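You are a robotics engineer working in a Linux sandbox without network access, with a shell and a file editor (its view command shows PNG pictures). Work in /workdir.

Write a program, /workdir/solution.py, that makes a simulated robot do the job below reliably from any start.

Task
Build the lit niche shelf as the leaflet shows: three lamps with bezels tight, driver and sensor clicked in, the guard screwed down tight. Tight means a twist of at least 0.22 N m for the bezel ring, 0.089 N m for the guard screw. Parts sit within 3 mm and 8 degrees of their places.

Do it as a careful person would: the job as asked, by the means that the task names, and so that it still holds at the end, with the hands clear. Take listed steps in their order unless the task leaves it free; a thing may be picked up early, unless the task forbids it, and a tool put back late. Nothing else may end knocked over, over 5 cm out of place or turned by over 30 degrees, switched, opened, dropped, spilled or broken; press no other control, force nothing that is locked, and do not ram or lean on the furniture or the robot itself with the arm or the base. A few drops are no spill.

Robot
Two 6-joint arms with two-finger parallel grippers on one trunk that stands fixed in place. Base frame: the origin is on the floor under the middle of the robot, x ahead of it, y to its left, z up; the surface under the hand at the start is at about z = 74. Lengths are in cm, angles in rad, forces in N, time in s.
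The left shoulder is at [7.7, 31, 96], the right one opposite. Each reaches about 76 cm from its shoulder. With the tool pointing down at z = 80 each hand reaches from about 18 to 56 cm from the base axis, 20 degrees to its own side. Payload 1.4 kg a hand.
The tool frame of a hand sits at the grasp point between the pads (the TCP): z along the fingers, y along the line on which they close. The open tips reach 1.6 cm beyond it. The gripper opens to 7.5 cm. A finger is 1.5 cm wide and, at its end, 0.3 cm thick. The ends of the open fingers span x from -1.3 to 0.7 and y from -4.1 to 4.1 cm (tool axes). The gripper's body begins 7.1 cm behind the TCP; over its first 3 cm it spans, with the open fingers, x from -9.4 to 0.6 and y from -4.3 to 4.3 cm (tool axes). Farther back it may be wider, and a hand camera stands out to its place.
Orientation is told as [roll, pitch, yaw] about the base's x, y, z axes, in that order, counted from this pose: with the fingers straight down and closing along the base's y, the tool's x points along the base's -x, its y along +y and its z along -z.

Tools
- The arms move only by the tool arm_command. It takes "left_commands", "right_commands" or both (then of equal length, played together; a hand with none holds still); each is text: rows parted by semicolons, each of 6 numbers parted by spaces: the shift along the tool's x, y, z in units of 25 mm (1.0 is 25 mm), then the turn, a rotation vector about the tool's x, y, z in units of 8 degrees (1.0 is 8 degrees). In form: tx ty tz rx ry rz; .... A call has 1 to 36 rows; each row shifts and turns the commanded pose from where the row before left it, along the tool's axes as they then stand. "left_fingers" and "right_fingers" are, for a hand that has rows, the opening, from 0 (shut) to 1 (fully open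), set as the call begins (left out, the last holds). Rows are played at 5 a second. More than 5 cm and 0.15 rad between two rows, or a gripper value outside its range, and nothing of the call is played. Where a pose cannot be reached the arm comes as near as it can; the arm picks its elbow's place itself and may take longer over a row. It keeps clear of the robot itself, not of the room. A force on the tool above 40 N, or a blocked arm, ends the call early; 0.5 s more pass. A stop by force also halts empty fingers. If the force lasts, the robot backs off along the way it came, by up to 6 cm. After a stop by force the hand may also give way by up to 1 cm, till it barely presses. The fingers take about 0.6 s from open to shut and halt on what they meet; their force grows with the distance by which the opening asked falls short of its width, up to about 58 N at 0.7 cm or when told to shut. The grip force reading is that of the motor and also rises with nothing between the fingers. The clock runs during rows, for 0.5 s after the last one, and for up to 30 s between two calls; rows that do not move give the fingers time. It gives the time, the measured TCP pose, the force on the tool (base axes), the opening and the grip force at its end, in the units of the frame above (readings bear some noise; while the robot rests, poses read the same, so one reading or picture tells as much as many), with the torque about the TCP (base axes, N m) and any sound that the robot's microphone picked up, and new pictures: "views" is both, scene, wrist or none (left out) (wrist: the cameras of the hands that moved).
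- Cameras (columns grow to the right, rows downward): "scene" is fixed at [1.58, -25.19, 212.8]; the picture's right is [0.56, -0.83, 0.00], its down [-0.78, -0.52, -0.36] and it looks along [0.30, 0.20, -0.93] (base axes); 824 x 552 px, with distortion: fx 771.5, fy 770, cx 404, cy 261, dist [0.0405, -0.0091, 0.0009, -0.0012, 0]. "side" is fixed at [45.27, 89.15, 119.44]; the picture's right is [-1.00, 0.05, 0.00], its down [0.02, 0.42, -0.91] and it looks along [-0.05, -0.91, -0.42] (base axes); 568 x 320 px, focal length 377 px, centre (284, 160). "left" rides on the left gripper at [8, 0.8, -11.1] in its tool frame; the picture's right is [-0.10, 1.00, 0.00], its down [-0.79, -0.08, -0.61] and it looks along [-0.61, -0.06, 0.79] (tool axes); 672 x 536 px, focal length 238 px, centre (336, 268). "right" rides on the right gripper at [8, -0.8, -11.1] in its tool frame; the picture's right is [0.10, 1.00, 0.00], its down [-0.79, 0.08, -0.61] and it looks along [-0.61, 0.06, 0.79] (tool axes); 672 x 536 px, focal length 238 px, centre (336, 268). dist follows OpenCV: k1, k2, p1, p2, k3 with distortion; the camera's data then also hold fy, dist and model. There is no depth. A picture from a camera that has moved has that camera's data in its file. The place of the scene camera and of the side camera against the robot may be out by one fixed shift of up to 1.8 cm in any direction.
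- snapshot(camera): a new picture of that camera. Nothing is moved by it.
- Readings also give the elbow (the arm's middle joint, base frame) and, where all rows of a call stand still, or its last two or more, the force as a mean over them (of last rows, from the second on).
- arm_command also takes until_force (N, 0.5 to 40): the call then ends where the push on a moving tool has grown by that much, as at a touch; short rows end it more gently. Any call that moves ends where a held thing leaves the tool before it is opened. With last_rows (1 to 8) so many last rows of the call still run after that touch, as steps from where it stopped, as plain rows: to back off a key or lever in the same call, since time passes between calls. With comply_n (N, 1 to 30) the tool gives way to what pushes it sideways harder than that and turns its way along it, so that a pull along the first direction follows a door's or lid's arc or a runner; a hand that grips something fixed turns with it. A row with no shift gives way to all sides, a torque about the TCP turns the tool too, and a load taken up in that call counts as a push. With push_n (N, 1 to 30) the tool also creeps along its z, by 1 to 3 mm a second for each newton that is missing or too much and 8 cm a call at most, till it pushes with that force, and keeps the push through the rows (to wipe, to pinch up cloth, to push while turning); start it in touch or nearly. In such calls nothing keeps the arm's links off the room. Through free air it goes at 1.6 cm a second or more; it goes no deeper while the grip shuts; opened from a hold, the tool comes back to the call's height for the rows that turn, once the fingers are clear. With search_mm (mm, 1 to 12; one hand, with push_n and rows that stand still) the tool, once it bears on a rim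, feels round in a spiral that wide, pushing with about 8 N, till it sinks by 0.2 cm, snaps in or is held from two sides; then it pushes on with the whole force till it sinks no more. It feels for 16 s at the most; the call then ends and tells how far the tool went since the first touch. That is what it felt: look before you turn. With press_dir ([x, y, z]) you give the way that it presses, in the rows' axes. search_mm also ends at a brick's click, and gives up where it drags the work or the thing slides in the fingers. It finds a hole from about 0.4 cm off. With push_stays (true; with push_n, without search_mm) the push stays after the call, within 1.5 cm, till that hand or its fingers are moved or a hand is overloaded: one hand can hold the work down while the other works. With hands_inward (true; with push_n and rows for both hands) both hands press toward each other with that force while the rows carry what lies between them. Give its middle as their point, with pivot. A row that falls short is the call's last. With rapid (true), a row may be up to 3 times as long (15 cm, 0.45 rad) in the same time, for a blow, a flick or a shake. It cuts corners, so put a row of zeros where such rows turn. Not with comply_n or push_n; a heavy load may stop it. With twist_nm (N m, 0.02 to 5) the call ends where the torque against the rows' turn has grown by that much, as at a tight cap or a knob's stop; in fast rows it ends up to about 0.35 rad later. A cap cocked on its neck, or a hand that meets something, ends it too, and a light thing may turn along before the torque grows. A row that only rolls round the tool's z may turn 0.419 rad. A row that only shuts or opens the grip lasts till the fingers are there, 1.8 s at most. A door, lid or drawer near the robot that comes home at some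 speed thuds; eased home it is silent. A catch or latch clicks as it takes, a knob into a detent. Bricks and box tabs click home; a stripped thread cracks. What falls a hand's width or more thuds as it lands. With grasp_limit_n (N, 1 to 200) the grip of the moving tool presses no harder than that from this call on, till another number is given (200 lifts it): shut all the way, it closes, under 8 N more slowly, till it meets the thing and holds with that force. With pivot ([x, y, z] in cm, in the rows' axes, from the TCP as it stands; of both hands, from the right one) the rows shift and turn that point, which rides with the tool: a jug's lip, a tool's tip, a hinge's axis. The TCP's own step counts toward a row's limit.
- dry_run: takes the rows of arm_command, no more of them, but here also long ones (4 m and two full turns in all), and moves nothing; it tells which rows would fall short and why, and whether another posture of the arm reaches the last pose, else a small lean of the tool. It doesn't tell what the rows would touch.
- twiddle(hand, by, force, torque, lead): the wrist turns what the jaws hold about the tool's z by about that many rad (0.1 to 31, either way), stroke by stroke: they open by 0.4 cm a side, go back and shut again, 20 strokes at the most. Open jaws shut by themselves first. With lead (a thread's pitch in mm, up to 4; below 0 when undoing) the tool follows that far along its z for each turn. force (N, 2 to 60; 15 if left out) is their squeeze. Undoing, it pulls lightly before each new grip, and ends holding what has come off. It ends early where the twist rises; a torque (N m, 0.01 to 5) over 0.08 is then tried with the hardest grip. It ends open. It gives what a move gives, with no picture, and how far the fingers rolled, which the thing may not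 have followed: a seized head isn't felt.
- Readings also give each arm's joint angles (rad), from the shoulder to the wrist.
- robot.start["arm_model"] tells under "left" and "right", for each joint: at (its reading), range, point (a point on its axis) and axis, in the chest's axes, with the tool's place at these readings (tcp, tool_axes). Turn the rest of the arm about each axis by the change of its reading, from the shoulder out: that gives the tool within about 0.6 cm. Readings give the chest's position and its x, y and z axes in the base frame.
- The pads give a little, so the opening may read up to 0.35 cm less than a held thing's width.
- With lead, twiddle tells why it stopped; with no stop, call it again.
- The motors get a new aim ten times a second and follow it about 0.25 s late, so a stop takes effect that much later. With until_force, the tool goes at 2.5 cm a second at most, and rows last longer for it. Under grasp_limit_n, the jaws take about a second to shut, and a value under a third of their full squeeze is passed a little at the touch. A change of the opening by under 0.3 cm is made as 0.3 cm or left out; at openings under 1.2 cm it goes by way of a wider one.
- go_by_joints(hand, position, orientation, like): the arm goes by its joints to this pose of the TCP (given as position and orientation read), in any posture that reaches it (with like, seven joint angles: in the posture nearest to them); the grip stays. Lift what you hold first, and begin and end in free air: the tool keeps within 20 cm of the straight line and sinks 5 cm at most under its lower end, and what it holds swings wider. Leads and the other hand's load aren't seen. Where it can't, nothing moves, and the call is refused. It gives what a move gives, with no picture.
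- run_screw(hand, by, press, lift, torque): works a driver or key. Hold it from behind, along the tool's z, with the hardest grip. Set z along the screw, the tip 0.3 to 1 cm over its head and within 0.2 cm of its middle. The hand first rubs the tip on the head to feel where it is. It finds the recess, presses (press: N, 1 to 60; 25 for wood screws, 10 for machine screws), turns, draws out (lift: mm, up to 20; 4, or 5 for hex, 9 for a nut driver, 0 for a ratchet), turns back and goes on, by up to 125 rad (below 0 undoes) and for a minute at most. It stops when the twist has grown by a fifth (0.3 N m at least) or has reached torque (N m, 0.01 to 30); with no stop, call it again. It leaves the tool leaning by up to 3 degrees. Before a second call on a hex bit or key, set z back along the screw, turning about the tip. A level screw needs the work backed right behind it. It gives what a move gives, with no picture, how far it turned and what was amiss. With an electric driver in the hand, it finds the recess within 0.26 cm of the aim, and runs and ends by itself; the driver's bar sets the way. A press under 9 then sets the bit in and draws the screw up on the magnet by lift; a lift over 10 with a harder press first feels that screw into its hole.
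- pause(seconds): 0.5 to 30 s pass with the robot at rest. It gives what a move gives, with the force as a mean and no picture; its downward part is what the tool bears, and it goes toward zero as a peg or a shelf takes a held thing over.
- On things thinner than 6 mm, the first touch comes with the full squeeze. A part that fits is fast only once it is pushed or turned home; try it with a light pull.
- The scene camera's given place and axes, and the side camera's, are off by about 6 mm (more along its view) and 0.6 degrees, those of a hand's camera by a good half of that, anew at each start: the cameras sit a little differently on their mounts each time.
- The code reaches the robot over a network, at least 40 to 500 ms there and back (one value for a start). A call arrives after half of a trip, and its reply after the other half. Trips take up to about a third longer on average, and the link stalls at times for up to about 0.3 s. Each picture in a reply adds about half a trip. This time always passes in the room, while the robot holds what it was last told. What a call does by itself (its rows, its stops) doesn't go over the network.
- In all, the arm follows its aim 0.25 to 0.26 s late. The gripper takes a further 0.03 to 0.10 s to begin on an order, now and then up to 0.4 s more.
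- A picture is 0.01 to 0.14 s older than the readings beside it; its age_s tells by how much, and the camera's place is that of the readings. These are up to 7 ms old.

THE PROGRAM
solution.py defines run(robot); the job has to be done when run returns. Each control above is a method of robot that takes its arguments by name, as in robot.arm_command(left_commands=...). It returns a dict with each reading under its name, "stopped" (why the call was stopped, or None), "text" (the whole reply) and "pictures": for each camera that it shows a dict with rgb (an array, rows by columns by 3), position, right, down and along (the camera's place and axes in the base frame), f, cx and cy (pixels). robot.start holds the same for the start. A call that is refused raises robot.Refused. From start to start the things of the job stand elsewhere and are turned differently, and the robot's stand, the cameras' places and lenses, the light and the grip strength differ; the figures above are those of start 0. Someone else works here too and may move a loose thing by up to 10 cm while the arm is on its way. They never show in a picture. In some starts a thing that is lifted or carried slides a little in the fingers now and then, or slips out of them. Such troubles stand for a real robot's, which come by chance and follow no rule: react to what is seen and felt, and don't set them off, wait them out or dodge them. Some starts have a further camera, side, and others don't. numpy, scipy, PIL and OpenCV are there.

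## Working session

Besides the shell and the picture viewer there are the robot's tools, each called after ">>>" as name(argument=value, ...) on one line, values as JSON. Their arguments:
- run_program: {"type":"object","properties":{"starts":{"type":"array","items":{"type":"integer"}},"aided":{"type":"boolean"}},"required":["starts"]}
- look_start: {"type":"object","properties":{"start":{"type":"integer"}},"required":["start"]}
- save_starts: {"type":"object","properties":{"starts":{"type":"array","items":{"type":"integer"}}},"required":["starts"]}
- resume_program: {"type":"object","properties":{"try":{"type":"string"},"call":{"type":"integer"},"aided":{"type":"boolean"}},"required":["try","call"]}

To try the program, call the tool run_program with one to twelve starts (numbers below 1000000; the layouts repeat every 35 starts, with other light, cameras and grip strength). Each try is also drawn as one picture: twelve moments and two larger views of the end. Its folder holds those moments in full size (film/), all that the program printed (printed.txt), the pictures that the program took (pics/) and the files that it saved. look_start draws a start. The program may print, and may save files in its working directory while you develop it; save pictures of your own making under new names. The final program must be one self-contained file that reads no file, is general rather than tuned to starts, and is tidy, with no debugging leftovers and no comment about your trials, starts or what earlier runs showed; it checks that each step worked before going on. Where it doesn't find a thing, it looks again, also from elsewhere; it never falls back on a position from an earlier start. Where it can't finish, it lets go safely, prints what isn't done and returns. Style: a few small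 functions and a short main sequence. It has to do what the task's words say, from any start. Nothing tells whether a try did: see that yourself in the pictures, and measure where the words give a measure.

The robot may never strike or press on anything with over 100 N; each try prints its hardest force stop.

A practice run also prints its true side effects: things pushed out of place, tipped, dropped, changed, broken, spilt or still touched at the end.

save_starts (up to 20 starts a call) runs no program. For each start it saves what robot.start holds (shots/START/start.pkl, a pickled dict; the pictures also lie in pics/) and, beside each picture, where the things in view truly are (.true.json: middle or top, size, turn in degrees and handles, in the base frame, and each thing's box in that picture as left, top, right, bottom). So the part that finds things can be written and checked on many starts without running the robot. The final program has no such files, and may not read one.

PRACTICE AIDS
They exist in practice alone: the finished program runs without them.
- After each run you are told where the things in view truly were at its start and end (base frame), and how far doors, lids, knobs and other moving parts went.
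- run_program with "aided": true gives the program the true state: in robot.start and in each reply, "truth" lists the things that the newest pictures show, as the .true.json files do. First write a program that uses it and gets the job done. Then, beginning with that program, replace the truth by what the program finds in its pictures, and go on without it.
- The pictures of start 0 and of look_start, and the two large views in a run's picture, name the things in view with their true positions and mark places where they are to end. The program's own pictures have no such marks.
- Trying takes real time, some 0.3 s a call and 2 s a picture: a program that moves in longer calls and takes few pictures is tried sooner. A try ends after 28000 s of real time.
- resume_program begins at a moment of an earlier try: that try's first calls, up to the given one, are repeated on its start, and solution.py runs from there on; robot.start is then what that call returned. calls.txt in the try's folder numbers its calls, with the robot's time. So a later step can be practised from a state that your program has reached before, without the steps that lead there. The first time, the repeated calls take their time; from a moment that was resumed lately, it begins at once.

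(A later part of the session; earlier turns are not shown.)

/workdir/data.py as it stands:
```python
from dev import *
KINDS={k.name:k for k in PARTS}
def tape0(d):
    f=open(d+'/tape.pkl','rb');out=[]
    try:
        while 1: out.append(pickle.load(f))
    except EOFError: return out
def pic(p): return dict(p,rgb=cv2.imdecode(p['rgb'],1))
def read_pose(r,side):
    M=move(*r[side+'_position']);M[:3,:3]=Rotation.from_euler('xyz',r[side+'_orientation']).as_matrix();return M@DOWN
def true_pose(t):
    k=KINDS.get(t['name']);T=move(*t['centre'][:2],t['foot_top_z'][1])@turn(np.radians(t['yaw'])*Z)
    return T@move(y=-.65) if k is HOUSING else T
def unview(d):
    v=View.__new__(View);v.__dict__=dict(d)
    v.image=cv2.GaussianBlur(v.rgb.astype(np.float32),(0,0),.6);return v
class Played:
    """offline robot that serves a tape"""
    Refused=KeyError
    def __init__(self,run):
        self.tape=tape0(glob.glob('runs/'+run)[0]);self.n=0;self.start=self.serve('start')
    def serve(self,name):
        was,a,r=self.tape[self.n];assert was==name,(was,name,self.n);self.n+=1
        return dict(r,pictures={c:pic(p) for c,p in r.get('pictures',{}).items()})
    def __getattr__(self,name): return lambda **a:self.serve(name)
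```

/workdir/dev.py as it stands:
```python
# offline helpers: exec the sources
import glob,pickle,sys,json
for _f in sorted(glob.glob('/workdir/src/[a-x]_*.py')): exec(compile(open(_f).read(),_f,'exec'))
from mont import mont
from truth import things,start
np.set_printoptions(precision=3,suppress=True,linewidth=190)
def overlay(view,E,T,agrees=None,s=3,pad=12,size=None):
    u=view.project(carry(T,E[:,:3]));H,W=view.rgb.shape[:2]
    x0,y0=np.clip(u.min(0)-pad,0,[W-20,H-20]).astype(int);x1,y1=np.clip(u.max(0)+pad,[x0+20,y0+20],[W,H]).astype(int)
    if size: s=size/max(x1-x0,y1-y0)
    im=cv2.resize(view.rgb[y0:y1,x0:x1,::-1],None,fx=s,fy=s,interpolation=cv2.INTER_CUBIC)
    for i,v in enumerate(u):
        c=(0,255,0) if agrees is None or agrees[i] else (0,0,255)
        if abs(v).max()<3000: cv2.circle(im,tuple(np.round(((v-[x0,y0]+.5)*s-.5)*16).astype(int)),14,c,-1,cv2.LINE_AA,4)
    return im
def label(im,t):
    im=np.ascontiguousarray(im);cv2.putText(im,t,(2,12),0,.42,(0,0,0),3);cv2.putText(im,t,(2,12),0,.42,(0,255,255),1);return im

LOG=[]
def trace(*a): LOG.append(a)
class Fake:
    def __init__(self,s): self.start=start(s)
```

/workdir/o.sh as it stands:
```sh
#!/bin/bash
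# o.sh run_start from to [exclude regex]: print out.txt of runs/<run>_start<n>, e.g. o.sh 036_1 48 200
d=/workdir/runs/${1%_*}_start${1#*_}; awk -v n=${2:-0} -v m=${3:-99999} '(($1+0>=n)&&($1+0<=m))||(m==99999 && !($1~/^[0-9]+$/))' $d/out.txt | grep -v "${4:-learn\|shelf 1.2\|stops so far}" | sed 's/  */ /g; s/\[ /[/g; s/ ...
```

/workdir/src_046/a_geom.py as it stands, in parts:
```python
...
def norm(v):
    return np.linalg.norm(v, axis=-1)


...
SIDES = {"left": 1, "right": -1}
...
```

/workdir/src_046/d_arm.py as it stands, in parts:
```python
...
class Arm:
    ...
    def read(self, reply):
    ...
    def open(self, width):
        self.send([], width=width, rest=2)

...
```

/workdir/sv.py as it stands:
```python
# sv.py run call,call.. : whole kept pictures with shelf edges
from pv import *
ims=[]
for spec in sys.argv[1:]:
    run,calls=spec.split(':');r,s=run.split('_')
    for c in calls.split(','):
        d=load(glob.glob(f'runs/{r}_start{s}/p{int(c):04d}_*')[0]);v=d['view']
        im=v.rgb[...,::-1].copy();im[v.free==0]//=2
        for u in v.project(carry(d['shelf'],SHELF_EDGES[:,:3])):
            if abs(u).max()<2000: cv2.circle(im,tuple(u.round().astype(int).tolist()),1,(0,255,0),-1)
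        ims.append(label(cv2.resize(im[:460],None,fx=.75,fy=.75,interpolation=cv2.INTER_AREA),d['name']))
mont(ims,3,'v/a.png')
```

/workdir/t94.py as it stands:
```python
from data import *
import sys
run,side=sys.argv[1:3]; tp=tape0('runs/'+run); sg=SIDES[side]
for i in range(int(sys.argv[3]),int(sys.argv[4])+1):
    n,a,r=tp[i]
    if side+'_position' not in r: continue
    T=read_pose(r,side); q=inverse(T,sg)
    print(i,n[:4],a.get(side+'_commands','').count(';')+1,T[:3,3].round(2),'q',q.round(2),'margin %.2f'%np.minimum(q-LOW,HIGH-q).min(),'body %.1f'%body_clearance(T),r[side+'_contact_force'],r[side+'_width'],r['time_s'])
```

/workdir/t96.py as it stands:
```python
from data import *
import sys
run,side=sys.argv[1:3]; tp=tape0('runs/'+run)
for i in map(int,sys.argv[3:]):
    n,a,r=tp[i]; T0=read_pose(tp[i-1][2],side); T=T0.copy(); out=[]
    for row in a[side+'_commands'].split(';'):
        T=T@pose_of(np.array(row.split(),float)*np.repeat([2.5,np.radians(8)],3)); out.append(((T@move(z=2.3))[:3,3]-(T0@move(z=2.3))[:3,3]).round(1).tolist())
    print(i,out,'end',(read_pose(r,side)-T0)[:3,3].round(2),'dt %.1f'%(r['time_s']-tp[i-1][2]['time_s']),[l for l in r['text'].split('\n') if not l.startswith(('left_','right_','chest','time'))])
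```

View /workdir/v/a.png

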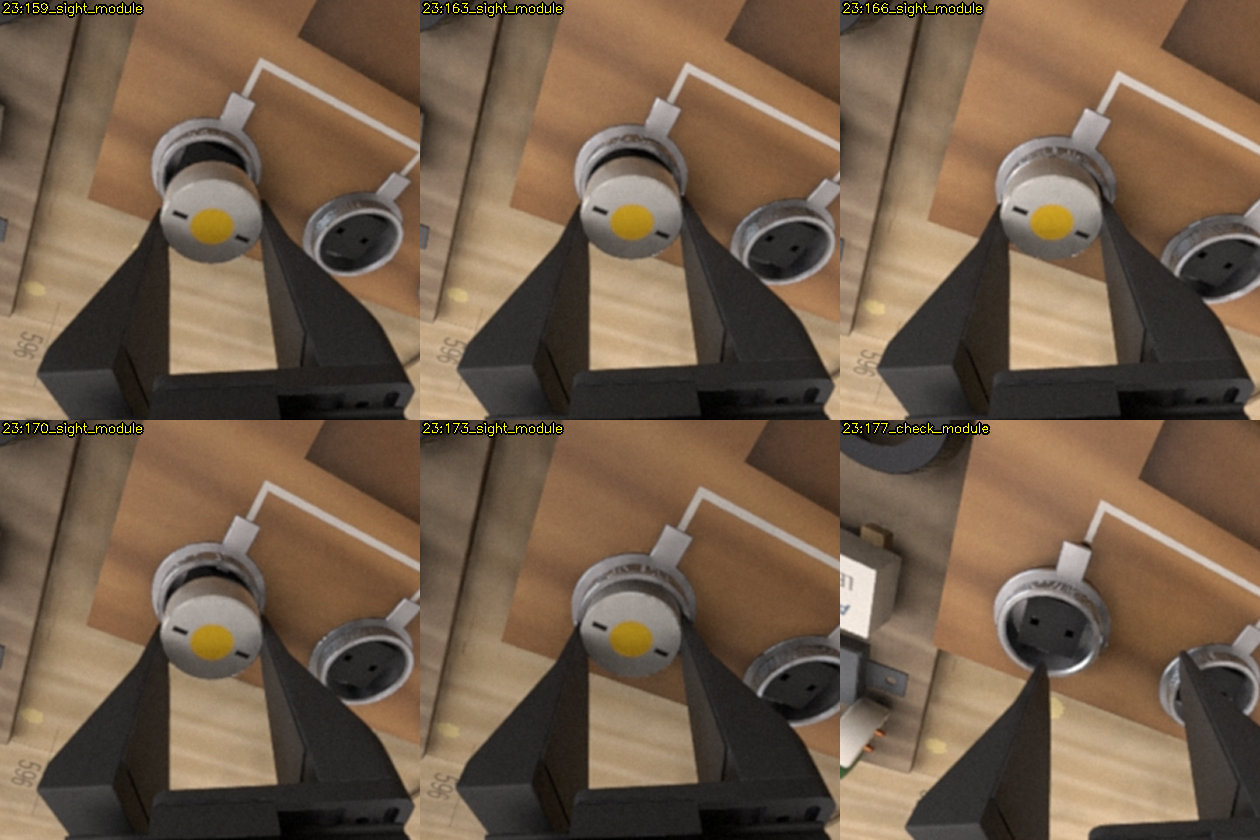

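```bash
cd /workdir && python3 t94.py 046_start23 left 163 178 2>&1 | cut -c1-220; python3 t96.py 046_start23 left 174 175 176 | cut -c1-400;  python3 t94.py 046_start18 right 557 564 2>&1 | cut -c1-220; python3 t96.py 046_start18 right 560 561 562 | cut -c1-400
```

```text
163 arm_ 1 [ 35.91 -10.23  81.95] q [0.85 1.04 0.91 1.16 1.58 1.4 ] margin 0.38 body 13.1 [0.8, -0.3, 0.1] 4.07 446.7
164 arm_ 18 [ 35.86 -10.35  80.59] q [0.85 1.06 0.93 1.12 1.58 1.41] margin 0.41 body 12.3 [1.6, -1.2, 2.6] 4.07 451.5
165 arm_ 26 [ 35.94 -10.53  80.64] q [0.85 1.05 0.94 1.11 1.57 1.41] margin 0.43 body 12.4 [6.4, -6.5, 1.3] 4.07 457.6
166 arm_ 1 [ 35.95 -10.5   80.59] q [0.85 1.05 0.93 1.11 1.57 1.41] margin 0.43 body 12.4 [1.0, -2.0, 3.1] 4.07 458.6
167 arm_ 12 [ 36.05 -10.32  82.15] q [0.84 1.05 0.87 1.18 1.57 1.4 ] margin 0.36 body 13.4 [0.4, 0.4, -0.3] 4.07 462.1
168 arm_ 11 [ 36.07 -10.05  81.96] q [0.84 1.05 0.89 1.18 1.57 1.41] margin 0.36 body 13.4 [-0.4, 2.5, 0.1] 4.07 465.1
169 arm_ 11 [ 36.01 -10.17  81.89] q [0.84 1.05 0.89 1.17 1.57 1.41] margin 0.36 body 13.3 [2.6, -3.0, 0.2] 4.07 468.1
170 arm_ 1 [ 36.01 -10.15  81.86] q [0.84 1.05 0.88 1.18 1.57 1.41] margin 0.36 body 13.3 [0.7, -0.4, 0.9] 4.07 469.1
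171 arm_ 18 [ 36.05 -10.3   80.19] q [0.84 1.06 0.94 1.11 1.57 1.42] margin 0.43 body 12.4 [1.4, -0.2, 0.6] 4.07 474.0
172 arm_ 26 [ 36.11 -10.43  80.07] q [0.85 1.07 0.92 1.11 1.57 1.41] margin 0.43 body 12.3 [2.6, -2.0, 0.9] 4.1 480.0
173 arm_ 1 [ 36.11 -10.43  80.07] q [0.85 1.07 0.92 1.11 1.57 1.41] margin 0.43 body 12.3 [1.9, -1.7, 1.2] 4.1 481.0
174 arm_ 2 [ 36.13 -10.38  80.07] q [0.84 1.07 0.93 1.11 1.58 1.41] margin 0.43 body 12.4 [0.7, 0.4, 1.1] 4.1 482.6
175 arm_ 2 [ 36.45 -10.42  79.5 ] q [0.84 1.09 0.91 1.11 1.57 1.42] margin 0.43 body 12.6 [5.9, -5.6, 0.0] 5.78 484.0
176 arm_ 4 [ 36.28 -10.37  82.33] q [0.84 1.06 0.84 1.2  1.57 1.42] margin 0.33 body 13.9 [2.7, -3.8, 0.2] 5.78 485.6
177 arm_ 1 [ 36.27 -10.35  82.3 ] q [0.84 1.06 0.85 1.2  1.57 1.42] margin 0.33 body 13.9 [1.4, -2.1, -0.3] 5.78 486.6
178 arm_ 2 [ 36.23 -10.28  82.43] q [0.84 1.06 0.86 1.2  1.57 1.42] margin 0.34 body 13.9 [2.3, -1.1, -0.4] 7.27 488.9
174 [[0.2, -0.1, 0.4], [0.2, -0.1, 0.4]] end [0.02 0.05 0.  ] dt 1.6 ["left joints allow a turn about the tool's z of: [0.873, -0.524]"]
175 [[0.0, 0.0, 0.0], [0.0, 0.0, 0.0]] end [ 0.32 -0.04 -0.57] dt 1.4 ["left joints allow a turn about the tool's z of: [0.873, -0.524]"]
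176 [[0.2, -0.1, 0.2], [0.2, -0.1, 1.1], [0.2, -0.1, 1.9], [0.2, -0.0, 2.7]] end [-0.17  0.05  2.83] dt 1.6 ["left joints allow a turn about the tool's z of: [0.524, -0.524]"]
557 arm_ 1 [ 27.2  -14.91  82.37] q [0.44 0.23 2.24 0.76 1.55 1.49] margin 0.57 body 7.2 [0.6, -0.2, 0.2] 5.62 1164.5
558 arm_ 19 [ 27.09 -14.73  80.36] q [0.45 0.28 2.28 0.67 1.56 1.5 ] margin 0.55 body 6.6 [0.3, -0.4, 3.9] 5.62 1169.1
559 arm_ 1 [ 27.09 -14.73  80.36] q [0.45 0.28 2.28 0.67 1.56 1.5 ] margin 0.55 body 6.6 [0.0, 0.3, 3.2] 5.62 1169.8
560 arm_ 2 [ 27.09 -14.73  80.38] q [0.45 0.28 2.28 0.67 1.56 1.5 ] margin 0.55 body 6.6 [-1.0, -1.4, 0.0] 5.62 1171.1
561 arm_ 2 [ 27.09 -14.75  80.35] q [0.45 0.28 2.27 0.67 1.56 1.5 ] margin 0.55 body 6.6 [-0.7, -1.1, 0.6] 7.33 1172.2
562 arm_ 4 [ 27.18 -14.74  83.77] q [0.45 0.2  2.21 0.82 1.56 1.5 ] margin 0.56 body 7.4 [-0.2, 0.1, -0.9] 7.33 1173.6
563 arm_ 1 [ 27.18 -14.73  83.77] q [0.45 0.2  2.21 0.82 1.56 1.5 ] margin 0.56 body 7.4 [0.4, -0.1, -1.2] 7.33 1174.3
564 arm_ 2 [ 27.18 -14.73  83.77] q [0.45 0.2  2.21 0.82 1.56 1.5 ] margin 0.56 body 7.4 [0.0, 0.1, -0.8] 7.33 1175.5
560 [[0.1, 0.1, 0.3], [0.1, 0.1, 0.3]] end [0.   0.   0.02] dt 1.3 ["right joints allow a turn about the tool's z of: [0.524, -3.84]"]
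561 [[0.0, 0.0, 0.0], [0.0, 0.0, 0.0]] end [ 0.   -0.02 -0.03] dt 1.1 ["right joints allow a turn about the tool's z of: [0.524, -3.84]"]
562 [[0.0, -0.0, 0.9], [0.0, -0.0, 1.8], [0.1, 0.0, 2.8], [0.1, 0.0, 3.7]] end [0.09 0.01 3.42] dt 1.4 ["right joints allow a turn about the tool's z of: [0.524, -3.84]"]
```

```bash
cd /workdir && rm -f v/a.png; python3 pv.py 046_start18 '0554,0557,0559,0563,0572,0583' 3 420 150 nodots
```

```text
(no output)
```

View /workdir/v/a.png

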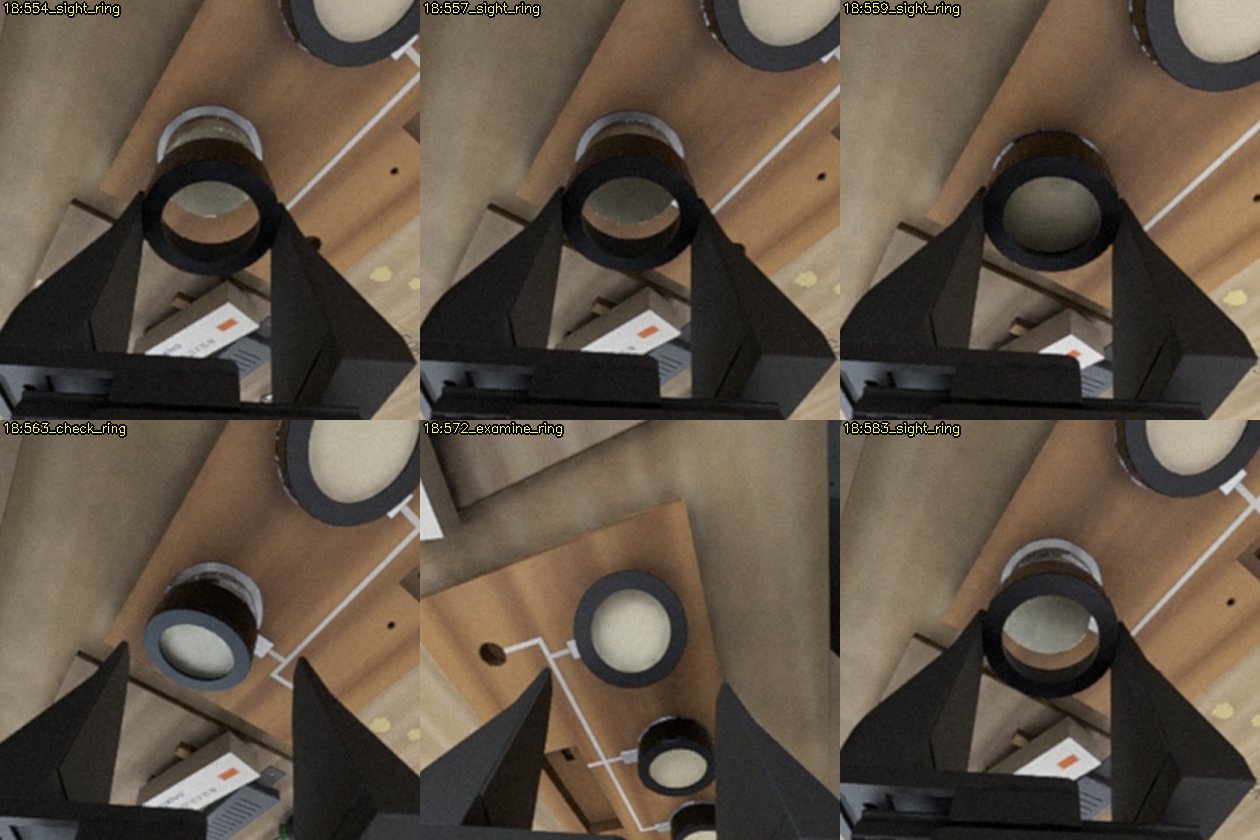

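```bash
cd /workdir && cat > t102.py <<'E'
# t102.py run name from to : true places of things with that name, whenever they change
from data import *
import sys
run,name=sys.argv[1:3]; tp=tape0('runs/'+run); lo,hi=(int(a) for a in sys.argv[3:5]); seen=[]
for i,(n,a,r) in enumerate(tp):
    if not lo<=i<=hi: continue
    for t in r.get('truth') or []:
        if any(k in t['name'] for k in name.split(',')):
            c=np.array(t['centre'])
            if not any(k==t['name'] and norm(c-s)<0.12 for k,s in seen):
                seen.append((t['name'],c)); print(i,r.get('time_s'),t['name'],c,{k:v for k,v in t.items() if k not in('name','centre','box','boxes','handles')})
E
python3 t102.py 046_start27 module 0 260 | cut -c1-170; python3 t102.py 046_start18 diffuser,bezel,housing 545 600 | cut -c1-170
```

```text
0 0.0 light module [44.9 54.4 75.6] {'size': [4.2, 4.2, 2.4], 'yaw': 167.0, 'tilt': 35, 'foot_top_z': [73.0, 78.3]}
0 0.0 light module [54.6 24.6 75.2] {'size': [4.2, 4.2, 2.4], 'yaw': -168.0, 'tilt': 0, 'foot_top_z': [74.0, 76.4]}
0 0.0 light module [47.2 32.  76.2] {'size': [4.2, 4.2, 2.4], 'yaw': -90.0, 'tilt': 0, 'foot_top_z': [75.0, 77.4]}
29 82.4 light module [54.3 26.  73.7] {'size': [4.2, 4.2, 2.4], 'yaw': -173.0, 'tilt': 0, 'foot_top_z': [72.5, 74.9]}
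32 90.7 light module [54.3 26.1 73.6] {'size': [4.2, 4.2, 2.4], 'yaw': -172.0, 'tilt': 0, 'foot_top_z': [72.4, 74.8]}
33 92.1 light module [54.4 26.  73.5] {'size': [4.2, 4.2, 2.4], 'yaw': -172.0, 'tilt': 0, 'foot_top_z': [72.3, 74.7]}
34 99.7 light module [54.4 25.9 72.5] {'size': [4.2, 4.2, 2.4], 'yaw': -170.0, 'tilt': 0, 'foot_top_z': [71.3, 73.7]}
139 345.9 light module [46.9 31.9 77.8] {'size': [4.2, 4.2, 2.4], 'yaw': -89.0, 'tilt': 1, 'foot_top_z': [76.5, 79.0]}
140 350.3 light module [38.   0.3 81.3] {'size': [4.2, 4.2, 2.4], 'yaw': -89.0, 'tilt': 0, 'foot_top_z': [80.0, 82.5]}
142 354.0 light module [37.8  0.3 79.9] {'size': [4.2, 4.2, 2.4], 'yaw': -90.0, 'tilt': 4, 'foot_top_z': [78.5, 81.3]}
143 356.8 light module [38.   0.3 79.5] {'size': [4.2, 4.2, 2.4], 'yaw': -90.0, 'tilt': 4, 'foot_top_z': [78.1, 80.9]}
144 359.6 light module [38.   0.3 79.7] {'size': [4.2, 4.2, 2.4], 'yaw': -90.0, 'tilt': 4, 'foot_top_z': [78.3, 81.1]}
146 364.8 light module [37.8  0.2 77.9] {'size': [4.2, 4.2, 2.4], 'yaw': -90.0, 'tilt': 4, 'foot_top_z': [76.5, 79.3]}
149 374.6 light module [37.9  0.2 79.6] {'size': [4.2, 4.2, 2.4], 'yaw': -90.0, 'tilt': 4, 'foot_top_z': [78.2, 81.0]}
150 377.3 light module [37.8  0.3 79.5] {'size': [4.2, 4.2, 2.4], 'yaw': -90.0, 'tilt': 4, 'foot_top_z': [78.2, 80.9]}
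153 385.3 light module [37.8  0.2 78.3] {'size': [4.2, 4.2, 2.4], 'yaw': -90.0, 'tilt': 4, 'foot_top_z': [76.9, 79.7]}
156 393.0 light module [37.9  0.2 78. ] {'size': [4.2, 4.2, 2.4], 'yaw': -90.0, 'tilt': 4, 'foot_top_z': [76.6, 79.3]}
157 394.2 light module [37.8  0.2 77.7] {'size': [4.2, 4.2, 2.4], 'yaw': -91.0, 'tilt': 0, 'foot_top_z': [76.5, 78.9]}
177 440.8 light module [44.7 54.4 77.2] {'size': [4.2, 4.2, 2.4], 'yaw': 163.0, 'tilt': 35, 'foot_top_z': [74.5, 79.8]}
178 445.6 light module [37.7  9.7 81. ] {'size': [4.2, 4.2, 2.4], 'yaw': 90.0, 'tilt': 0, 'foot_top_z': [79.8, 82.2]}
180 449.4 light module [38.  10.  79.5] {'size': [4.2, 4.2, 2.4], 'yaw': 90.0, 'tilt': 2, 'foot_top_z': [78.3, 80.8]}
182 454.6 light module [37.9  9.8 77.8] {'size': [4.2, 4.2, 2.4], 'yaw': 90.0, 'tilt': 1, 'foot_top_z': [76.5, 79.0]}
545 1138.1 lamp housing [ 27.8 -14.6  76.7] {'size': [5.8, 7.1, 2.6], 'yaw': -91.0, 'tilt': 0, 'foot_top_z': [75.4, 78.0]}
545 1138.1 diffuser [27.5 -4.8 78.6] {'size': [4.9, 4.9, 1.2], 'yaw': -171.0, 'tilt': 0, 'foot_top_z': [78.0, 79.2]}
545 1138.1 lamp housing [28.1 -4.9 76.7] {'size': [5.8, 7.1, 2.6], 'yaw': -93.0, 'tilt': 0, 'foot_top_z': [75.4, 78.0]}
545 1138.1 diffuser [ 27.1 -14.5  78.6] {'size': [4.9, 4.9, 1.2], 'yaw': 164.0, 'tilt': 0, 'foot_top_z': [78.0, 79.2]}
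545 1138.1 lamp housing [28.4  4.7 76.7] {'size': [5.8, 7.1, 2.6], 'yaw': -93.0, 'tilt': 0, 'foot_top_z': [75.4, 78.0]}
545 1138.1 diffuser [27.8  4.7 78.6] {'size': [4.9, 4.9, 1.2], 'yaw': 4.0, 'tilt': 0, 'foot_top_z': [78.0, 79.2]}
545 1138.1 bezel ring [27.5 -4.9 78.3] {'size': [5.7, 5.7, 2.3], 'yaw': -74.0, 'tilt': 0, 'foot_top_z': [77.2, 79.5]}
545 1138.1 bezel ring [27.8  4.7 78.3] {'size': [5.7, 5.7, 2.3], 'yaw': 31.0, 'tilt': 0, 'foot_top_z': [77.2, 79.5]}
545 1138.1 bezel ring [ 23.  -35.9  76. ] {'size': [5.7, 5.7, 2.3], 'yaw': -12.0, 'tilt': 0, 'foot_top_z': [74.9, 77.2]}
552 1151.9 bezel ring [ 22.9 -35.8  77.8] {'size': [5.7, 5.7, 2.3], 'yaw': -12.0, 'tilt': 0, 'foot_top_z': [76.7, 79.0]}
553 1157.1 bezel ring [ 27.3 -14.7  82. ] {'size': [5.7, 5.7, 2.3], 'yaw': -89.0, 'tilt': 0, 'foot_top_z': [80.8, 83.2]}
555 1160.9 bezel ring [ 27.  -14.5  81.1] {'size': [5.7, 5.7, 2.3], 'yaw': -89.0, 'tilt': 1, 'foot_top_z': [79.9, 82.3]}
556 1163.7 bezel ring [ 27.2 -14.5  81.1] {'size': [5.7, 5.7, 2.3], 'yaw': -89.0, 'tilt': 1, 'foot_top_z': [79.9, 82.3]}
558 1169.1 bezel ring [ 27.1 -14.3  79.1] {'size': [5.7, 5.7, 2.3], 'yaw': -89.0, 'tilt': 1, 'foot_top_z': [77.9, 80.3]}
561 1172.2 diffuser [ 27.1 -15.4  79. ] {'size': [4.9, 4.9, 1.2], 'yaw': 163.0, 'tilt': 24, 'foot_top_z': [77.4, 80.6]}
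561 1172.2 bezel ring [ 27.1 -15.3  79. ] {'size': [5.7, 5.7, 2.3], 'yaw': -97.0, 'tilt': 20, 'foot_top_z': [76.9, 81.2]}
581 1210.5 diffuser [ 27.1 -15.   79.1] {'size': [4.9, 4.9, 1.2], 'yaw': 159.0, 'tilt': 13, 'foot_top_z': [77.9, 80.2]}
581 1210.5 bezel ring [ 26.9 -15.4  80.7] {'size': [5.7, 5.7, 2.3], 'yaw': -97.0, 'tilt': 20, 'foot_top_z': [78.6, 82.8]}
582 1215.7 bezel ring [ 27.2 -14.6  82. ] {'size': [5.7, 5.7, 2.3], 'yaw': 124.0, 'tilt': 3, 'foot_top_z': [80.7, 83.3]}
584 1219.5 bezel ring [ 27.1 -14.7  80.9] {'size': [5.7, 5.7, 2.3], 'yaw': 124.0, 'tilt': 2, 'foot_top_z': [79.7, 82.2]}
585 1222.3 bezel ring [ 27.3 -14.6  81.1] {'size': [5.7, 5.7, 2.3], 'yaw': 124.0, 'tilt': 2, 'foot_top_z': [79.8, 82.4]}
588 1230.5 diffuser [ 27. -15.  79.] {'size': [4.9, 4.9, 1.2], 'yaw': 159.0, 'tilt': 15, 'foot_top_z': [77.6, 80.4]}
588 1230.5 bezel ring [ 27.  -14.5  80.3] {'size': [5.7, 5.7, 2.3], 'yaw': 125.0, 'tilt': 8, 'foot_top_z': [78.6, 82.0]}
589 1236.2 diffuser [ 26.7 -15.   79. ] {'size': [4.9, 4.9, 1.2], 'yaw': 162.0, 'tilt': 20, 'foot_top_z': [77.3, 80.7]}
589 1236.2 bezel ring [ 26.7 -14.5  80. ] {'size': [5.7, 5.7, 2.3], 'yaw': 127.0, 'tilt': 19, 'foot_top_z': [77.7, 82.2]}
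591 1240.4 bezel ring [ 27.4 -14.4  81. ] {'size': [5.7, 5.7, 2.3], 'yaw': 126.0, 'tilt': 8, 'foot_top_z': [79.3, 82.6]}
592 1243.2 bezel ring [ 27.3 -14.5  80.9] {'size': [5.7, 5.7, 2.3], 'yaw': 126.0, 'tilt': 8, 'foot_top_z': [79.2, 82.5]}
593 1246.0 bezel ring [ 27.1 -14.6  80.8] {'size': [5.7, 5.7, 2.3], 'yaw': 126.0, 'tilt': 8, 'foot_top_z': [79.1, 82.4]}
595 1251.3 diffuser [ 26.9 -14.9  79. ] {'size': [4.9, 4.9, 1.2], 'yaw': 164.0, 'tilt': 17, 'foot_top_z': [77.5, 80.5]}
595 1251.3 bezel ring [ 26.9 -14.8  79.5] {'size': [5.7, 5.7, 2.3], 'yaw': 126.0, 'tilt': 7, 'foot_top_z': [77.9, 81.1]}
596 1257.1 lamp housing [ 27.9 -14.5  76.7] {'size': [5.8, 7.1, 2.6], 'yaw': -92.0, 'tilt': 0, 'foot_top_z': [75.4, 78.0]}
596 1257.1 diffuser [ 26.8 -14.8  79. ] {'size': [4.9, 4.9, 1.2], 'yaw': 163.0, 'tilt': 17, 'foot_top_z': [77.5, 80.5]}
598 1261.1 diffuser [ 28.4 -14.8  79. ] {'size': [4.9, 4.9, 1.2], 'yaw': 129.0, 'tilt': 33, 'foot_top_z': [76.6, 81.3]}
598 1261.1 bezel ring [ 27.7 -14.6  80.4] {'size': [5.7, 5.7, 2.3], 'yaw': 126.0, 'tilt': 8, 'foot_top_z': [78.8, 82.1]}
599 1263.9 diffuser [ 28.5 -14.9  78.9] {'size': [4.9, 4.9, 1.2], 'yaw': 123.0, 'tilt': 37, 'foot_top_z': [76.4, 81.5]}
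599 1263.9 bezel ring [ 27.5 -14.6  80.6] {'size': [5.7, 5.7, 2.3], 'yaw': 126.0, 'tilt': 8, 'foot_top_z': [79.0, 82.3]}
```

```bash
cd /workdir && ./o.sh 046_27 15 50 'learn\|shelf 1\|rehearse' 150 | head -30; python3 t102.py 046_start27 shelf,module 20 36 | cut -c1-170;  python3 sv.py 046_27:22 2>&1 | tail -1
```

```text
 17 ## calibrate OK 41
 17 ===== move_shelf at 41 09:44:57 cpu 3
 17 goal [33.7 9.8 76.8] 1.5707963267948966 from [53.1 7.3 76.8] 0.047948344040571536
 20 plan shelf [53.1 7.3 76.8] tilt 0.0 right direct 8.1 best 8.1 take 1.8 hand tilt 36.0 None
 25 lowered [1. -0.3 1.1 0.3 -0.3 0.1]
 27 shut 4.65 42.5
 28 lifted 3.6000016 4.65 [-0.9, 0.0, -9.0] [-0.3 -0.1 2.3]
 49 ## move_shelf OK 92
 49 ===== housing0 at 132 09:47:00 cpu 10
20 None niche shelf [53.3  7.3 75.4] {'size': [30.0, 17.0, 2.8], 'yaw': 3.0, 'tilt': 0, 'foot_top_z': [74.0, 76.8]}
20 None light module [44.9 54.4 75.6] {'size': [4.2, 4.2, 2.4], 'yaw': 167.0, 'tilt': 35, 'foot_top_z': [73.0, 78.3]}
20 None light module [54.6 24.6 75.2] {'size': [4.2, 4.2, 2.4], 'yaw': -168.0, 'tilt': 0, 'foot_top_z': [74.0, 76.4]}
20 None light module [47.2 32.  76.2] {'size': [4.2, 4.2, 2.4], 'yaw': -90.0, 'tilt': 0, 'foot_top_z': [75.0, 77.4]}
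28 76.8 niche shelf [53.1  7.1 77.7] {'size': [30.0, 17.0, 2.8], 'yaw': 3.0, 'tilt': 1, 'foot_top_z': [76.0, 79.4]}
29 82.4 niche shelf [33.5  9.6 78.1] {'size': [30.0, 17.0, 2.8], 'yaw': 90.0, 'tilt': 1, 'foot_top_z': [76.4, 79.8]}
29 82.4 light module [54.3 26.  73.7] {'size': [4.2, 4.2, 2.4], 'yaw': -173.0, 'tilt': 0, 'foot_top_z': [72.5, 74.9]}
30 88.0 niche shelf [33.6  9.8 75.4] {'size': [30.0, 17.0, 2.8], 'yaw': 90.0, 'tilt': 0, 'foot_top_z': [74.0, 76.8]}
32 90.7 light module [54.3 26.1 73.6] {'size': [4.2, 4.2, 2.4], 'yaw': -172.0, 'tilt': 0, 'foot_top_z': [72.4, 74.8]}
33 92.1 light module [54.4 26.  73.5] {'size': [4.2, 4.2, 2.4], 'yaw': -172.0, 'tilt': 0, 'foot_top_z': [72.3, 74.7]}
34 99.7 light module [54.4 25.9 72.5] {'size': [4.2, 4.2, 2.4], 'yaw': -170.0, 'tilt': 0, 'foot_top_z': [71.3, 73.7]}
```

```bash
cd /workdir && cat > t103.py <<'E'
# last off-seat reading of each insertion against the truth
from data import *
import sys,re,glob
kinds=sys.argv[2].split(',')
for run in sorted(glob.glob('runs/'+sys.argv[1]+'_start*')):
    tp=tape0(run); L=open(run+'/out.txt').read().split('\n'); last=None; n=0
    for l in L:
        if 'off seat' in l: last=l; n+=1
        if ' shut ' in l: n=0; last=None
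        m=re.match(r'\s*(\d+)\s+track (\w+ \w+|\w+) ',l)
        if m and last and any(k in m[2] for k in kinds):
            c=int(last.split()[0]); v=np.array(re.findall(r'-?\d+\.\d*',last),float)
            def tr(c,name):
                for cc in range(c,c-3,-1):
                    P=[read_pose(tp[cc][2],s)[:3,3] for s in SIDES if s+'_position' in tp[cc][2]]
                    p=min(P,key=lambda p:p[2])
                    ts=[t for t in tp[cc][2].get('truth') or [] if t['name']==name]
                    if ts: return min(ts,key=lambda t:norm(np.array(t['centre'])[:2]-p[:2]))
            a,b,h=tr(c,m[2]),tr(int(m[1]),m[2]),tr(c,'lamp housing')
            if a and b:
                print(run[-2:].strip('t'),c,m[2][:7],n,v[:3],'lean %.1f tw %.1f'%(norm(v[3:5]),v[5]),'| held',(10*(np.array(a['centre'])-b['centre'])).round(0),a['centre'][2],a['tilt'],'after',b['centre'][2],b['tilt'])
            last=None
E
python3 t103.py 046 bezel,module | cut -c1-130
```

```text
10 121 light m 2 [ 0.4  0.2 -0.8] lean 0.4 tw -0.0 | held [0. 0. 0.] 75.2 0 after 75.2 0
10 146 light m 2 [ 0.3 -1.3  1.4] lean 0.5 tw -0.1 | held [-1.  1.  4.] 78.1 1 after 77.7 0
10 171 light m 2 [ 0.6 -0.  -1.3] lean 0.7 tw 0.3 | held [-2.  0.  1.] 77.8 0 after 77.7 0
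10 197 light m 2 [ 0.6 -0.5  0.5] lean 0.2 tw -0.1 | held [-1.  0.  3.] 78.0 1 after 77.7 0
10 315 bezel r 2 [-0.7  0.9 -0.5] lean 0.2 tw -0.1 | held [0. 0. 0.] 76.0 0 after 76.0 0
10 340 bezel r 2 [0.1 0.7 0.3] lean 0.3 tw 0.1 | held [-1.  0.  2.] 79.0 1 after 78.8 0
10 462 bezel r 2 [ 0.   0.4 -0.5] lean 0.2 tw -0.1 | held [0. 0. 0.] 78.8 1 after 78.8 0
10 584 bezel r 2 [-0.   0.2 -0.5] lean 0.2 tw -0.0 | held [0. 0. 0.] 78.8 1 after 78.8 0
12 201 light m 2 [ 0.2 -0.6 -0.6] lean 0.3 tw -0.1 | held [ 20. -54.   1.] 76.2 0 after 76.1 18
12 227 light m 2 [ 2.8 -1.  -0.3] lean 0.5 tw -0.5 | held [1. 0. 2.] 77.9 4 after 77.7 0
12 252 light m 2 [ 0.1 -0.9 -1.1] lean 0.1 tw -0.4 | held [0. 0. 1.] 77.8 0 after 77.7 0
12 278 light m 2 [ 3.1 -0.3  0.5] lean 0.6 tw -0.2 | held [-4. -3. -4.] 77.9 0 after 78.3 20
12 309 light m 2 [0.3 0.1 0.7] lean 0.3 tw -0.2 | held [0. 0. 1.] 77.8 1 after 77.7 0
12 425 bezel r 2 [ 0.4 -0.6  0.4] lean 0.2 tw -0.1 | held [0. 0. 0.] 76.0 0 after 76.0 0
12 451 bezel r 2 [0.1 0.3 0.4] lean 0.2 tw -0.1 | held [0. 0. 0.] 78.8 1 after 78.8 0
12 582 bezel r 6 [0.2 0.4 0.1] lean 1.0 tw 0.0 | held [0. 0. 0.] 78.8 1 after 78.8 0
12 705 bezel r 2 [-0.1  0.   0.4] lean 0.1 tw 0.3 | held [0. 0. 0.] 78.8 1 after 78.8 0
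18 126 light m 2 [-0.2  0.5  0.5] lean 0.3 tw -0.0 | held [  38. -198.   -1.] 76.1 18 after 76.2 0
18 152 light m 2 [ 0.1 -0.6 -0.1] lean 0.5 tw 0.0 | held [ 0. -1.  1.] 77.8 1 after 77.7 0
18 178 light m 2 [ 0.5 -0.9  1.9] lean 0.5 tw -0.1 | held [0. 0. 4.] 78.1 1 after 77.7 0
18 205 light m 2 [ 0.1 -0.6  0.3] lean 0.2 tw 0.6 | held [ 0. -1.  1.] 77.8 1 after 77.7 0
18 282 bezel r 2 [-0.5  0.3  0.2] lean 0.5 tw 0.1 | held [0. 0. 0.] 76.0 0 after 76.0 0
18 316 bezel r 4 [-0.2  0.1 -0.6] lean 0.4 tw -0.2 | held [1. 1. 0.] 78.8 0 after 78.8 0
18 440 bezel r 2 [ 0.2 -0.4 -0.7] lean 0.1 tw -0.1 | held [ 0. -1.  0.] 78.8 1 after 78.8 0
18 559 bezel r 2 [-0.2  1.2  1.8] lean 0.1 tw 0.3 | held [ 0. 10.  1.] 79.1 1 after 79.0 20
18 663 bezel r 2 [-0.1 -0.1 -1.7] lean 0.3 tw 0.2 | held [-75. 488.  32.] 78.3 0 after 75.1 0
18 686 bezel r 2 [-0.6  0.8  1.4] lean 0.1 tw 0.2 | held [ 1. -5. -2.] 79.1 1 after 79.3 27
18 715 bezel r 2 [0.2 1.2 1.6] lean 0.1 tw 0.0 | held [-2. 11.  1.] 79.1 1 after 79.0 24
18 758 bezel r 6 [-5.1  7.7  2.5] lean 2.1 tw 0.3 | held [-2. 10.  0.] 79.0 22 after 79.0 5
18 818 light m 10 [-1.5  5.1  6. ] lean 2.8 tw -0.8 | held [ -4. -95.   6.] 78.3 9 after 77.7 0
2 120 light m 2 [ 0.3  0.2 -1. ] lean 0.4 tw 0.1 | held [0. 0. 0.] 76.1 3 after 76.1 3
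2 173 light m 2 [ 0.1 -0.7  1.1] lean 0.1 tw -0.5 | held [ 1. -1.  0.] 77.7 1 after 77.7 0
2 201 light m 2 [-0.1 -0.6  0.6] lean 0.3 tw -0.0 | held [0. 0. 2.] 77.9 0 after 77.7 0
21 184 light m 2 [ 0.4 -0.6 -1.6] lean 0.2 tw 0.3 | held [ 15. 586.   0.] 76.1 0 after 76.1 1
21 230 light m 8 [0.1 1.  5.8] lean 0.7 tw -0.0 | held [1. 0. 5.] 78.2 1 after 77.7 0
21 257 light m 2 [-0.4 -0.5  0.4] lean 0.1 tw -0.1 | held [0. 1. 1.] 77.8 0 after 77.7 0
21 283 light m 2 [0.9 0.2 1.9] lean 0.0 tw 0.0 | held [0. 0. 2.] 77.9 3 after 77.7 0
23 139 light m 2 [-0.2 -0.2 -0.4] lean 0.4 tw 0.1 | held [0. 0. 0.] 76.1 0 after 76.1 0
23 173 light m 4 [ 0.7 -1.6  1.6] lean 0.5 tw -2.1 | held [-138.  111.    9.] 77.9 3 after 77.0 90
23 219 light m 2 [ 0.2  0.2 -0.5] lean 0.5 tw -0.0 | held [  42. -626.    9.] 77.0 90 after 76.1 18
23 244 light m 2 [ 1.2 -1.1 -0.4] lean 0.4 tw 0.3 | held [0. 0. 0.] 77.7 0 after 77.7 0
23 268 light m 2 [ 0.3 -0.2  0.4] lean 0.4 tw 0.0 | held [0. 0. 0.] 77.7 0 after 77.7 0
25 116 light m 2 [ 0.3 -0.9  0.8] lean 0.6 tw 0.1 | held [0. 0. 0.] 76.2 0 after 76.2 0
25 143 light m 2 [-0.  -2.1  1.7] lean 0.9 tw -0.7 | held [ 0. -7. -4.] 77.9 0 after 78.3 16
25 174 light m 2 [-0.6 -0.5  0.4] lean 0.5 tw 0.0 | held [0. 0. 0.] 77.7 1 after 77.7 0
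25 201 light m 2 [-0.2  0.5  1.9] lean 0.1 tw -0.0 | held [0. 0. 0.] 77.7 0 after 77.7 0
25 228 light m 2 [-0.4 -0.2  1.5] lean 0.6 tw -0.3 | held [0. 0. 0.] 77.7 1 after 77.7 0
25 361 bezel r 4 [-0.6 -2.4 -1. ] lean 0.2 tw 0.1 | held [0. 0. 0.] 76.0 0 after 76.0 0
25 387 bezel r 2 [-0.8 -0.8 -0.3] lean 0.6 tw 0.3 | held [0. 0. 0.] 78.8 1 after 78.8 0
25 510 bezel r 2 [ 0.2 -0.1 -0.4] lean 0.2 tw 0.0 | held [0. 0. 0.] 78.8 1 after 78.8 0
25 659 bezel r 2 [ 0.6 -0.1 -0.1] lean 0.3 tw -0.1 | held [0. 0. 1.] 78.9 1 after 78.8 0
26 118 light m 2 [ 0.1 -0.7 -0.9] lean 0.6 tw 0.0 | held [  0. -90.   0.] 76.2 0 after 76.2 0
26 145 light m 2 [ 0.7 -0.9  2.9] lean 0.1 tw -0.8 | held [0. 0. 2.] 77.9 3 after 77.7 0
26 170 light m 2 [ 0.3 -0.4  1.1] lean 0.3 tw -0.3 | held [0. 0. 1.] 77.8 2 after 77.7 0
26 194 light m 2 [-0.2 -1.  -0.1] lean 0.2 tw 0.0 | held [0. 0. 0.] 77.7 0 after 77.7 0
26 412 bezel r 2 [ 0.3 -0.5 -0.1] lean 0.2 tw -0.1 | held [  2. 196.   0.] 76.0 0 after 76.0 0
26 436 bezel r 2 [-0.1  0.2 -0.3] lean 0.5 tw -0.1 | held [0. 0. 0.] 78.8 1 after 78.8 0
26 559 bezel r 2 [-0.  -0.   0.3] lean 0.5 tw -0.0 | held [0. 0. 0.] 78.8 1 after 78.8 0
26 685 bezel r 2 [-0.3 -0.8 -0.3] lean 0.3 tw 0.1 | held [-1. -1.  2.] 79.0 2 after 78.8 0
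27 121 light m 2 [ 0.2 -0.7 -1.7] lean 0.2 tw 0.1 | held [0. 0. 0.] 76.2 0 after 76.2 0
27 155 light m 4 [ 1.4 -0.9  3. ] lean 0.1 tw -0.5 | held [1. 0. 2.] 77.9 4 after 77.7 0
27 183 light m 2 [-0.1 -0.5  2.5] lean 0.2 tw 0.1 | held [0. 0. 1.] 77.8 1 after 77.7 0
3 256 light m 2 [ 0.1 -0.6 -1. ] lean 0.5 tw -0.2 | held [0. 0. 0.] 76.1 0 after 76.1 0
3 283 light m 2 [ 1.4 -0.5  2.1] lean 0.3 tw -0.1 | held [1. 0. 2.] 77.9 3 after 77.7 0
3 309 light m 2 [ 0.1 -0.5 -0.1] lean 0.2 tw 0.2 | held [ 0. -1.  1.] 77.8 0 after 77.7 0
3 334 light m 2 [ 0.  -0.3 -1. ] lean 0.2 tw -0.1 | held [0. 0. 0.] 77.7 1 after 77.7 0
3 408 bezel r 2 [-0.2 -0.  -0.5] lean 0.7 tw -0.2 | held [-89. 186.   9.] 76.0 0 after 75.1 0
3 433 bezel r 2 [ 0.3 -0.  -0.5] lean 0.3 tw 0.2 | held [0. 0. 0.] 78.8 0 after 78.8 0
3 553 bezel r 2 [-0.1  0.3 -0.3] lean 0.1 tw -0.0 | held [0. 0. 0.] 78.8 1 after 78.8 0
3 694 bezel r 2 [-1.1  0.5  1.8] lean 0.1 tw 0.1 | held [-2.  1.  3.] 79.1 1 after 78.8 0
30 126 light m 2 [-0.1 -0.1 -0.3] lean 0.2 tw 0.1 | held [  17. -101.   -2.] 75.9 48 after 76.1 18
30 152 light m 2 [ 0.2 -0.7  1.1] lean 0.9 tw -0.0 | held [0. 0. 0.] 77.7 1 after 77.7 0
30 178 light m 2 [-0.6  0.4  0.8] lean 0.4 tw 0.5 | held [0. 0. 1.] 77.8 1 after 77.7 0
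30 204 light m 2 [-0.5 -0.8  0.4] lean 0.4 tw 0.0 | held [0. 0. 0.] 77.7 1 after 77.7 0
30 282 bezel r 2 [ 0.6 -0.2 -1.8] lean 0.4 tw -0.3 | held [ 27. 215.   0.] 76.0 0 after 76.0 0
30 306 bezel r 2 [-0.3  0.6  1. ] lean 1.2 tw 0.1 | held [0. 0. 1.] 78.9 2 after 78.8 0
30 431 bezel r 4 [-0.2  0.3  0.8] lean 0.4 tw -0.1 | held [0. 1. 0.] 78.8 1 after 78.8 0
30 553 bezel r 2 [ 0.1  0.1 -0.6] lean 0.3 tw 0.1 | held [0. 0. 0.] 78.8 0 after 78.8 0
32 170 light m 2 [ 0.7 -0.7  0.4] lean 0.8 tw 0.4 | held [  -6. -192.   -9.] 75.2 18 after 76.1 0
32 195 light m 2 [ 0.1 -0.6  1.6] lean 0.4 tw -0.3 | held [0. 0. 1.] 77.8 2 after 77.7 0
32 227 light m 4 [ 0.8 -0.3  4.7] lean 0.3 tw -0.3 | held [1. 0. 4.] 78.1 2 after 77.7 0
32 251 light m 2 [-0.3 -0.8  1.6] lean 0.2 tw -0.1 | held [0. 0. 0.] 77.7 1 after 77.7 0
32 329 bezel r 2 [ 0.9  0.7 -1.7] lean 0.7 tw -0.2 | held [0. 0. 0.] 76.0 0 after 76.0 0
32 353 bezel r 2 [0.  0.6 0.3] lean 0.4 tw 0.3 | held [0. 0. 0.] 78.8 0 after 78.8 0
32 472 bezel r 2 [ 0.1  0.  -0.2] lean 0.4 tw 0.1 | held [0. 0. 0.] 78.8 1 after 78.8 0
32 592 bezel r 2 [-0.5  0.5 -0.2] lean 0.4 tw -0.2 | held [0. 0. 0.] 78.8 1 after 78.8 0
```

```bash
cd /workdir && cat > t104.py <<'E'
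# all slips in the logs, with what the part was like afterwards
from data import *
import sys,re,glob,os
for run in sorted(glob.glob('runs/04[0-9]_start*')+glob.glob('runs/03[5-9]_start*')):
    if not os.path.exists(run+'/out.txt'): continue
    L=open(run+'/out.txt').read().split('\n'); kind=None; ev=[]
    for l in L:
        m=re.match(r'\s*(\d+)\s+plan (\w+ \w+|\w+|plug-in driver) \[',l)
        if m: kind=m[2]
        if '=====' in l and 'fix-' in l: kind=None
        if 'TROUBLE' in l and ('left the tool' in l or 'slipped' in l) and kind: ev.append((int(l.split()[0]),kind))
    n=sum(' shut ' in l for l in L)
    if not ev: print(run[5:],n,end='; '); continue
    try: tp=tape0(run)
    except Exception as e: print(run,'no tape',ev); continue
    for c,kind in ev:
        def things(c): return [t for t in tp[c][2].get('truth') or [] if t['name']==kind]
        P=min([read_pose(tp[c][2],s)[:3,3] for s in SIDES if s+'_position' in tp[c][2]],key=lambda p:p[2])
        after=[t for cc in range(c+3,min(c+9,len(tp))) for t in things(cc)]
        before=[t for cc in range(max(c-30,0),c-4) for t in things(cc)]
        new=[t for t in after if all(norm(np.array(t['centre'])-b['centre'])>0.15 for b in before)]
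        print('\n',run[5:],n,c,kind,'hand',P.round(0),[(t['centre'],t['tilt']) for t in new[-1:]],end='')
    print()
E
python3 t104.py 2>&1 | cut -c1-400
```

```text
035_start0 0; 035_start16 0; 035_start5 0; 036_start0 7; runs/036_start1 no tape [(480, 'guard screw')]
036_start16 0; 036_start3 1; 036_start4 12; 036_start6 0; 036_start8 12; runs/036_start9 no tape [(198, 'bezel ring')]
037_start0 0; 037_start1 0; 037_start3 0; 038_start4 10; 039_start1 3; 039_start13 8; 039_start16 6; 039_start2 6; 
 039_start20 2 60 shelf hand [50. 12. 85.] []

 039_start28 7 193 guard screw hand [ 55. -41.  77.] []
039_start3 10; 039_start4 3; runs/039_start5 no tape [(388, 'guard screw')]
runs/039_start7 no tape [(74, 'plug-in driver')]
039_start8 8; 039_start9 7; 040_start1 7; 040_start13 6; 040_start16 6; 040_start2 5; 040_start20 7; 040_start28 5; 040_start3 7; 040_start4 5; 
 040_start5 2 62 plug-in driver hand [ 47. -22.  85.] [([47.1, -24.1, 76.9], 18)]
040_start7 5; 040_start8 4; 040_start9 4; 041_start0 18; 041_start11 6; 041_start13 4; 041_start15 4; 
 041_start16 16 85 lamp housing hand [28.  6. 82.] [([28.7, 6.1, 77.2], 8)]
041_start17 14; 
 041_start19 14 101 driver guard hand [ 56. -28.  79.] [([55.8, -27.8, 75.5], 0)]
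041_start20 6; 041_start22 12; 041_start24 17; 041_start34 4; 041_start7 16; 
 042_start0 24 1221 guard screw hand [ 31. -11.  82.] []

 042_start11 21 91 lamp housing hand [45. 31. 85.] [([46.9, 32.1, 76.9], 22)]

 042_start13 16 62 lamp housing hand [32. 27. 85.] []
042_start15 21; 042_start19 25; 042_start20 26; 042_start22 22; 042_start24 27; 042_start31 19; 042_start34 27; 
 042_start5 27 500 bezel ring hand [ 41. -31.  79.] []

 042_start7 30 90 lamp housing hand [36. 38. 85.] []
 042_start7 30 858 driver guard hand [42. -7. 83.] [([45.0, -8.7, 75.9], 10)]
043_start0 16; 043_start11 9; 043_start13 13; 
 043_start15 13 327 guard screw hand [29. -9. 79.] []
043_start19 24; 043_start20 15; 043_start22 17; 043_start24 10; 
 043_start31 13 29 shelf hand [48.  3. 81.] []
043_start34 11; 
 043_start5 16 460 guard screw hand [33.  5. 79.] []

 043_start7 16 415 guard screw hand [ 51. -31.  82.] []
046_start10 21; 046_start12 25; 046_start18 19; 
 046_start2 7 139 light module hand [43. 20. 85.] [([47.6, 23.3, 76.1], 180)]

 046_start21 26 114 lamp housing hand [39. 22. 85.] [([38.6, 23.0, 78.1], 0)]
 046_start21 26 157 lamp housing hand [37. 48. 85.] []
046_start23 9; 046_start25 20; 046_start26 24; 046_start27 6; 046_start3 26; 
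 046_start30 24 1293 guard screw hand [27.  2. 78.] []

 046_start32 22 108 lamp housing hand [35. 30. 86.] [([35.7, 31.2, 76.9], 17)]
 046_start32 22 112 lamp housing hand [30. 55. 81.] [([35.7, 31.2, 76.9], 17)]
```

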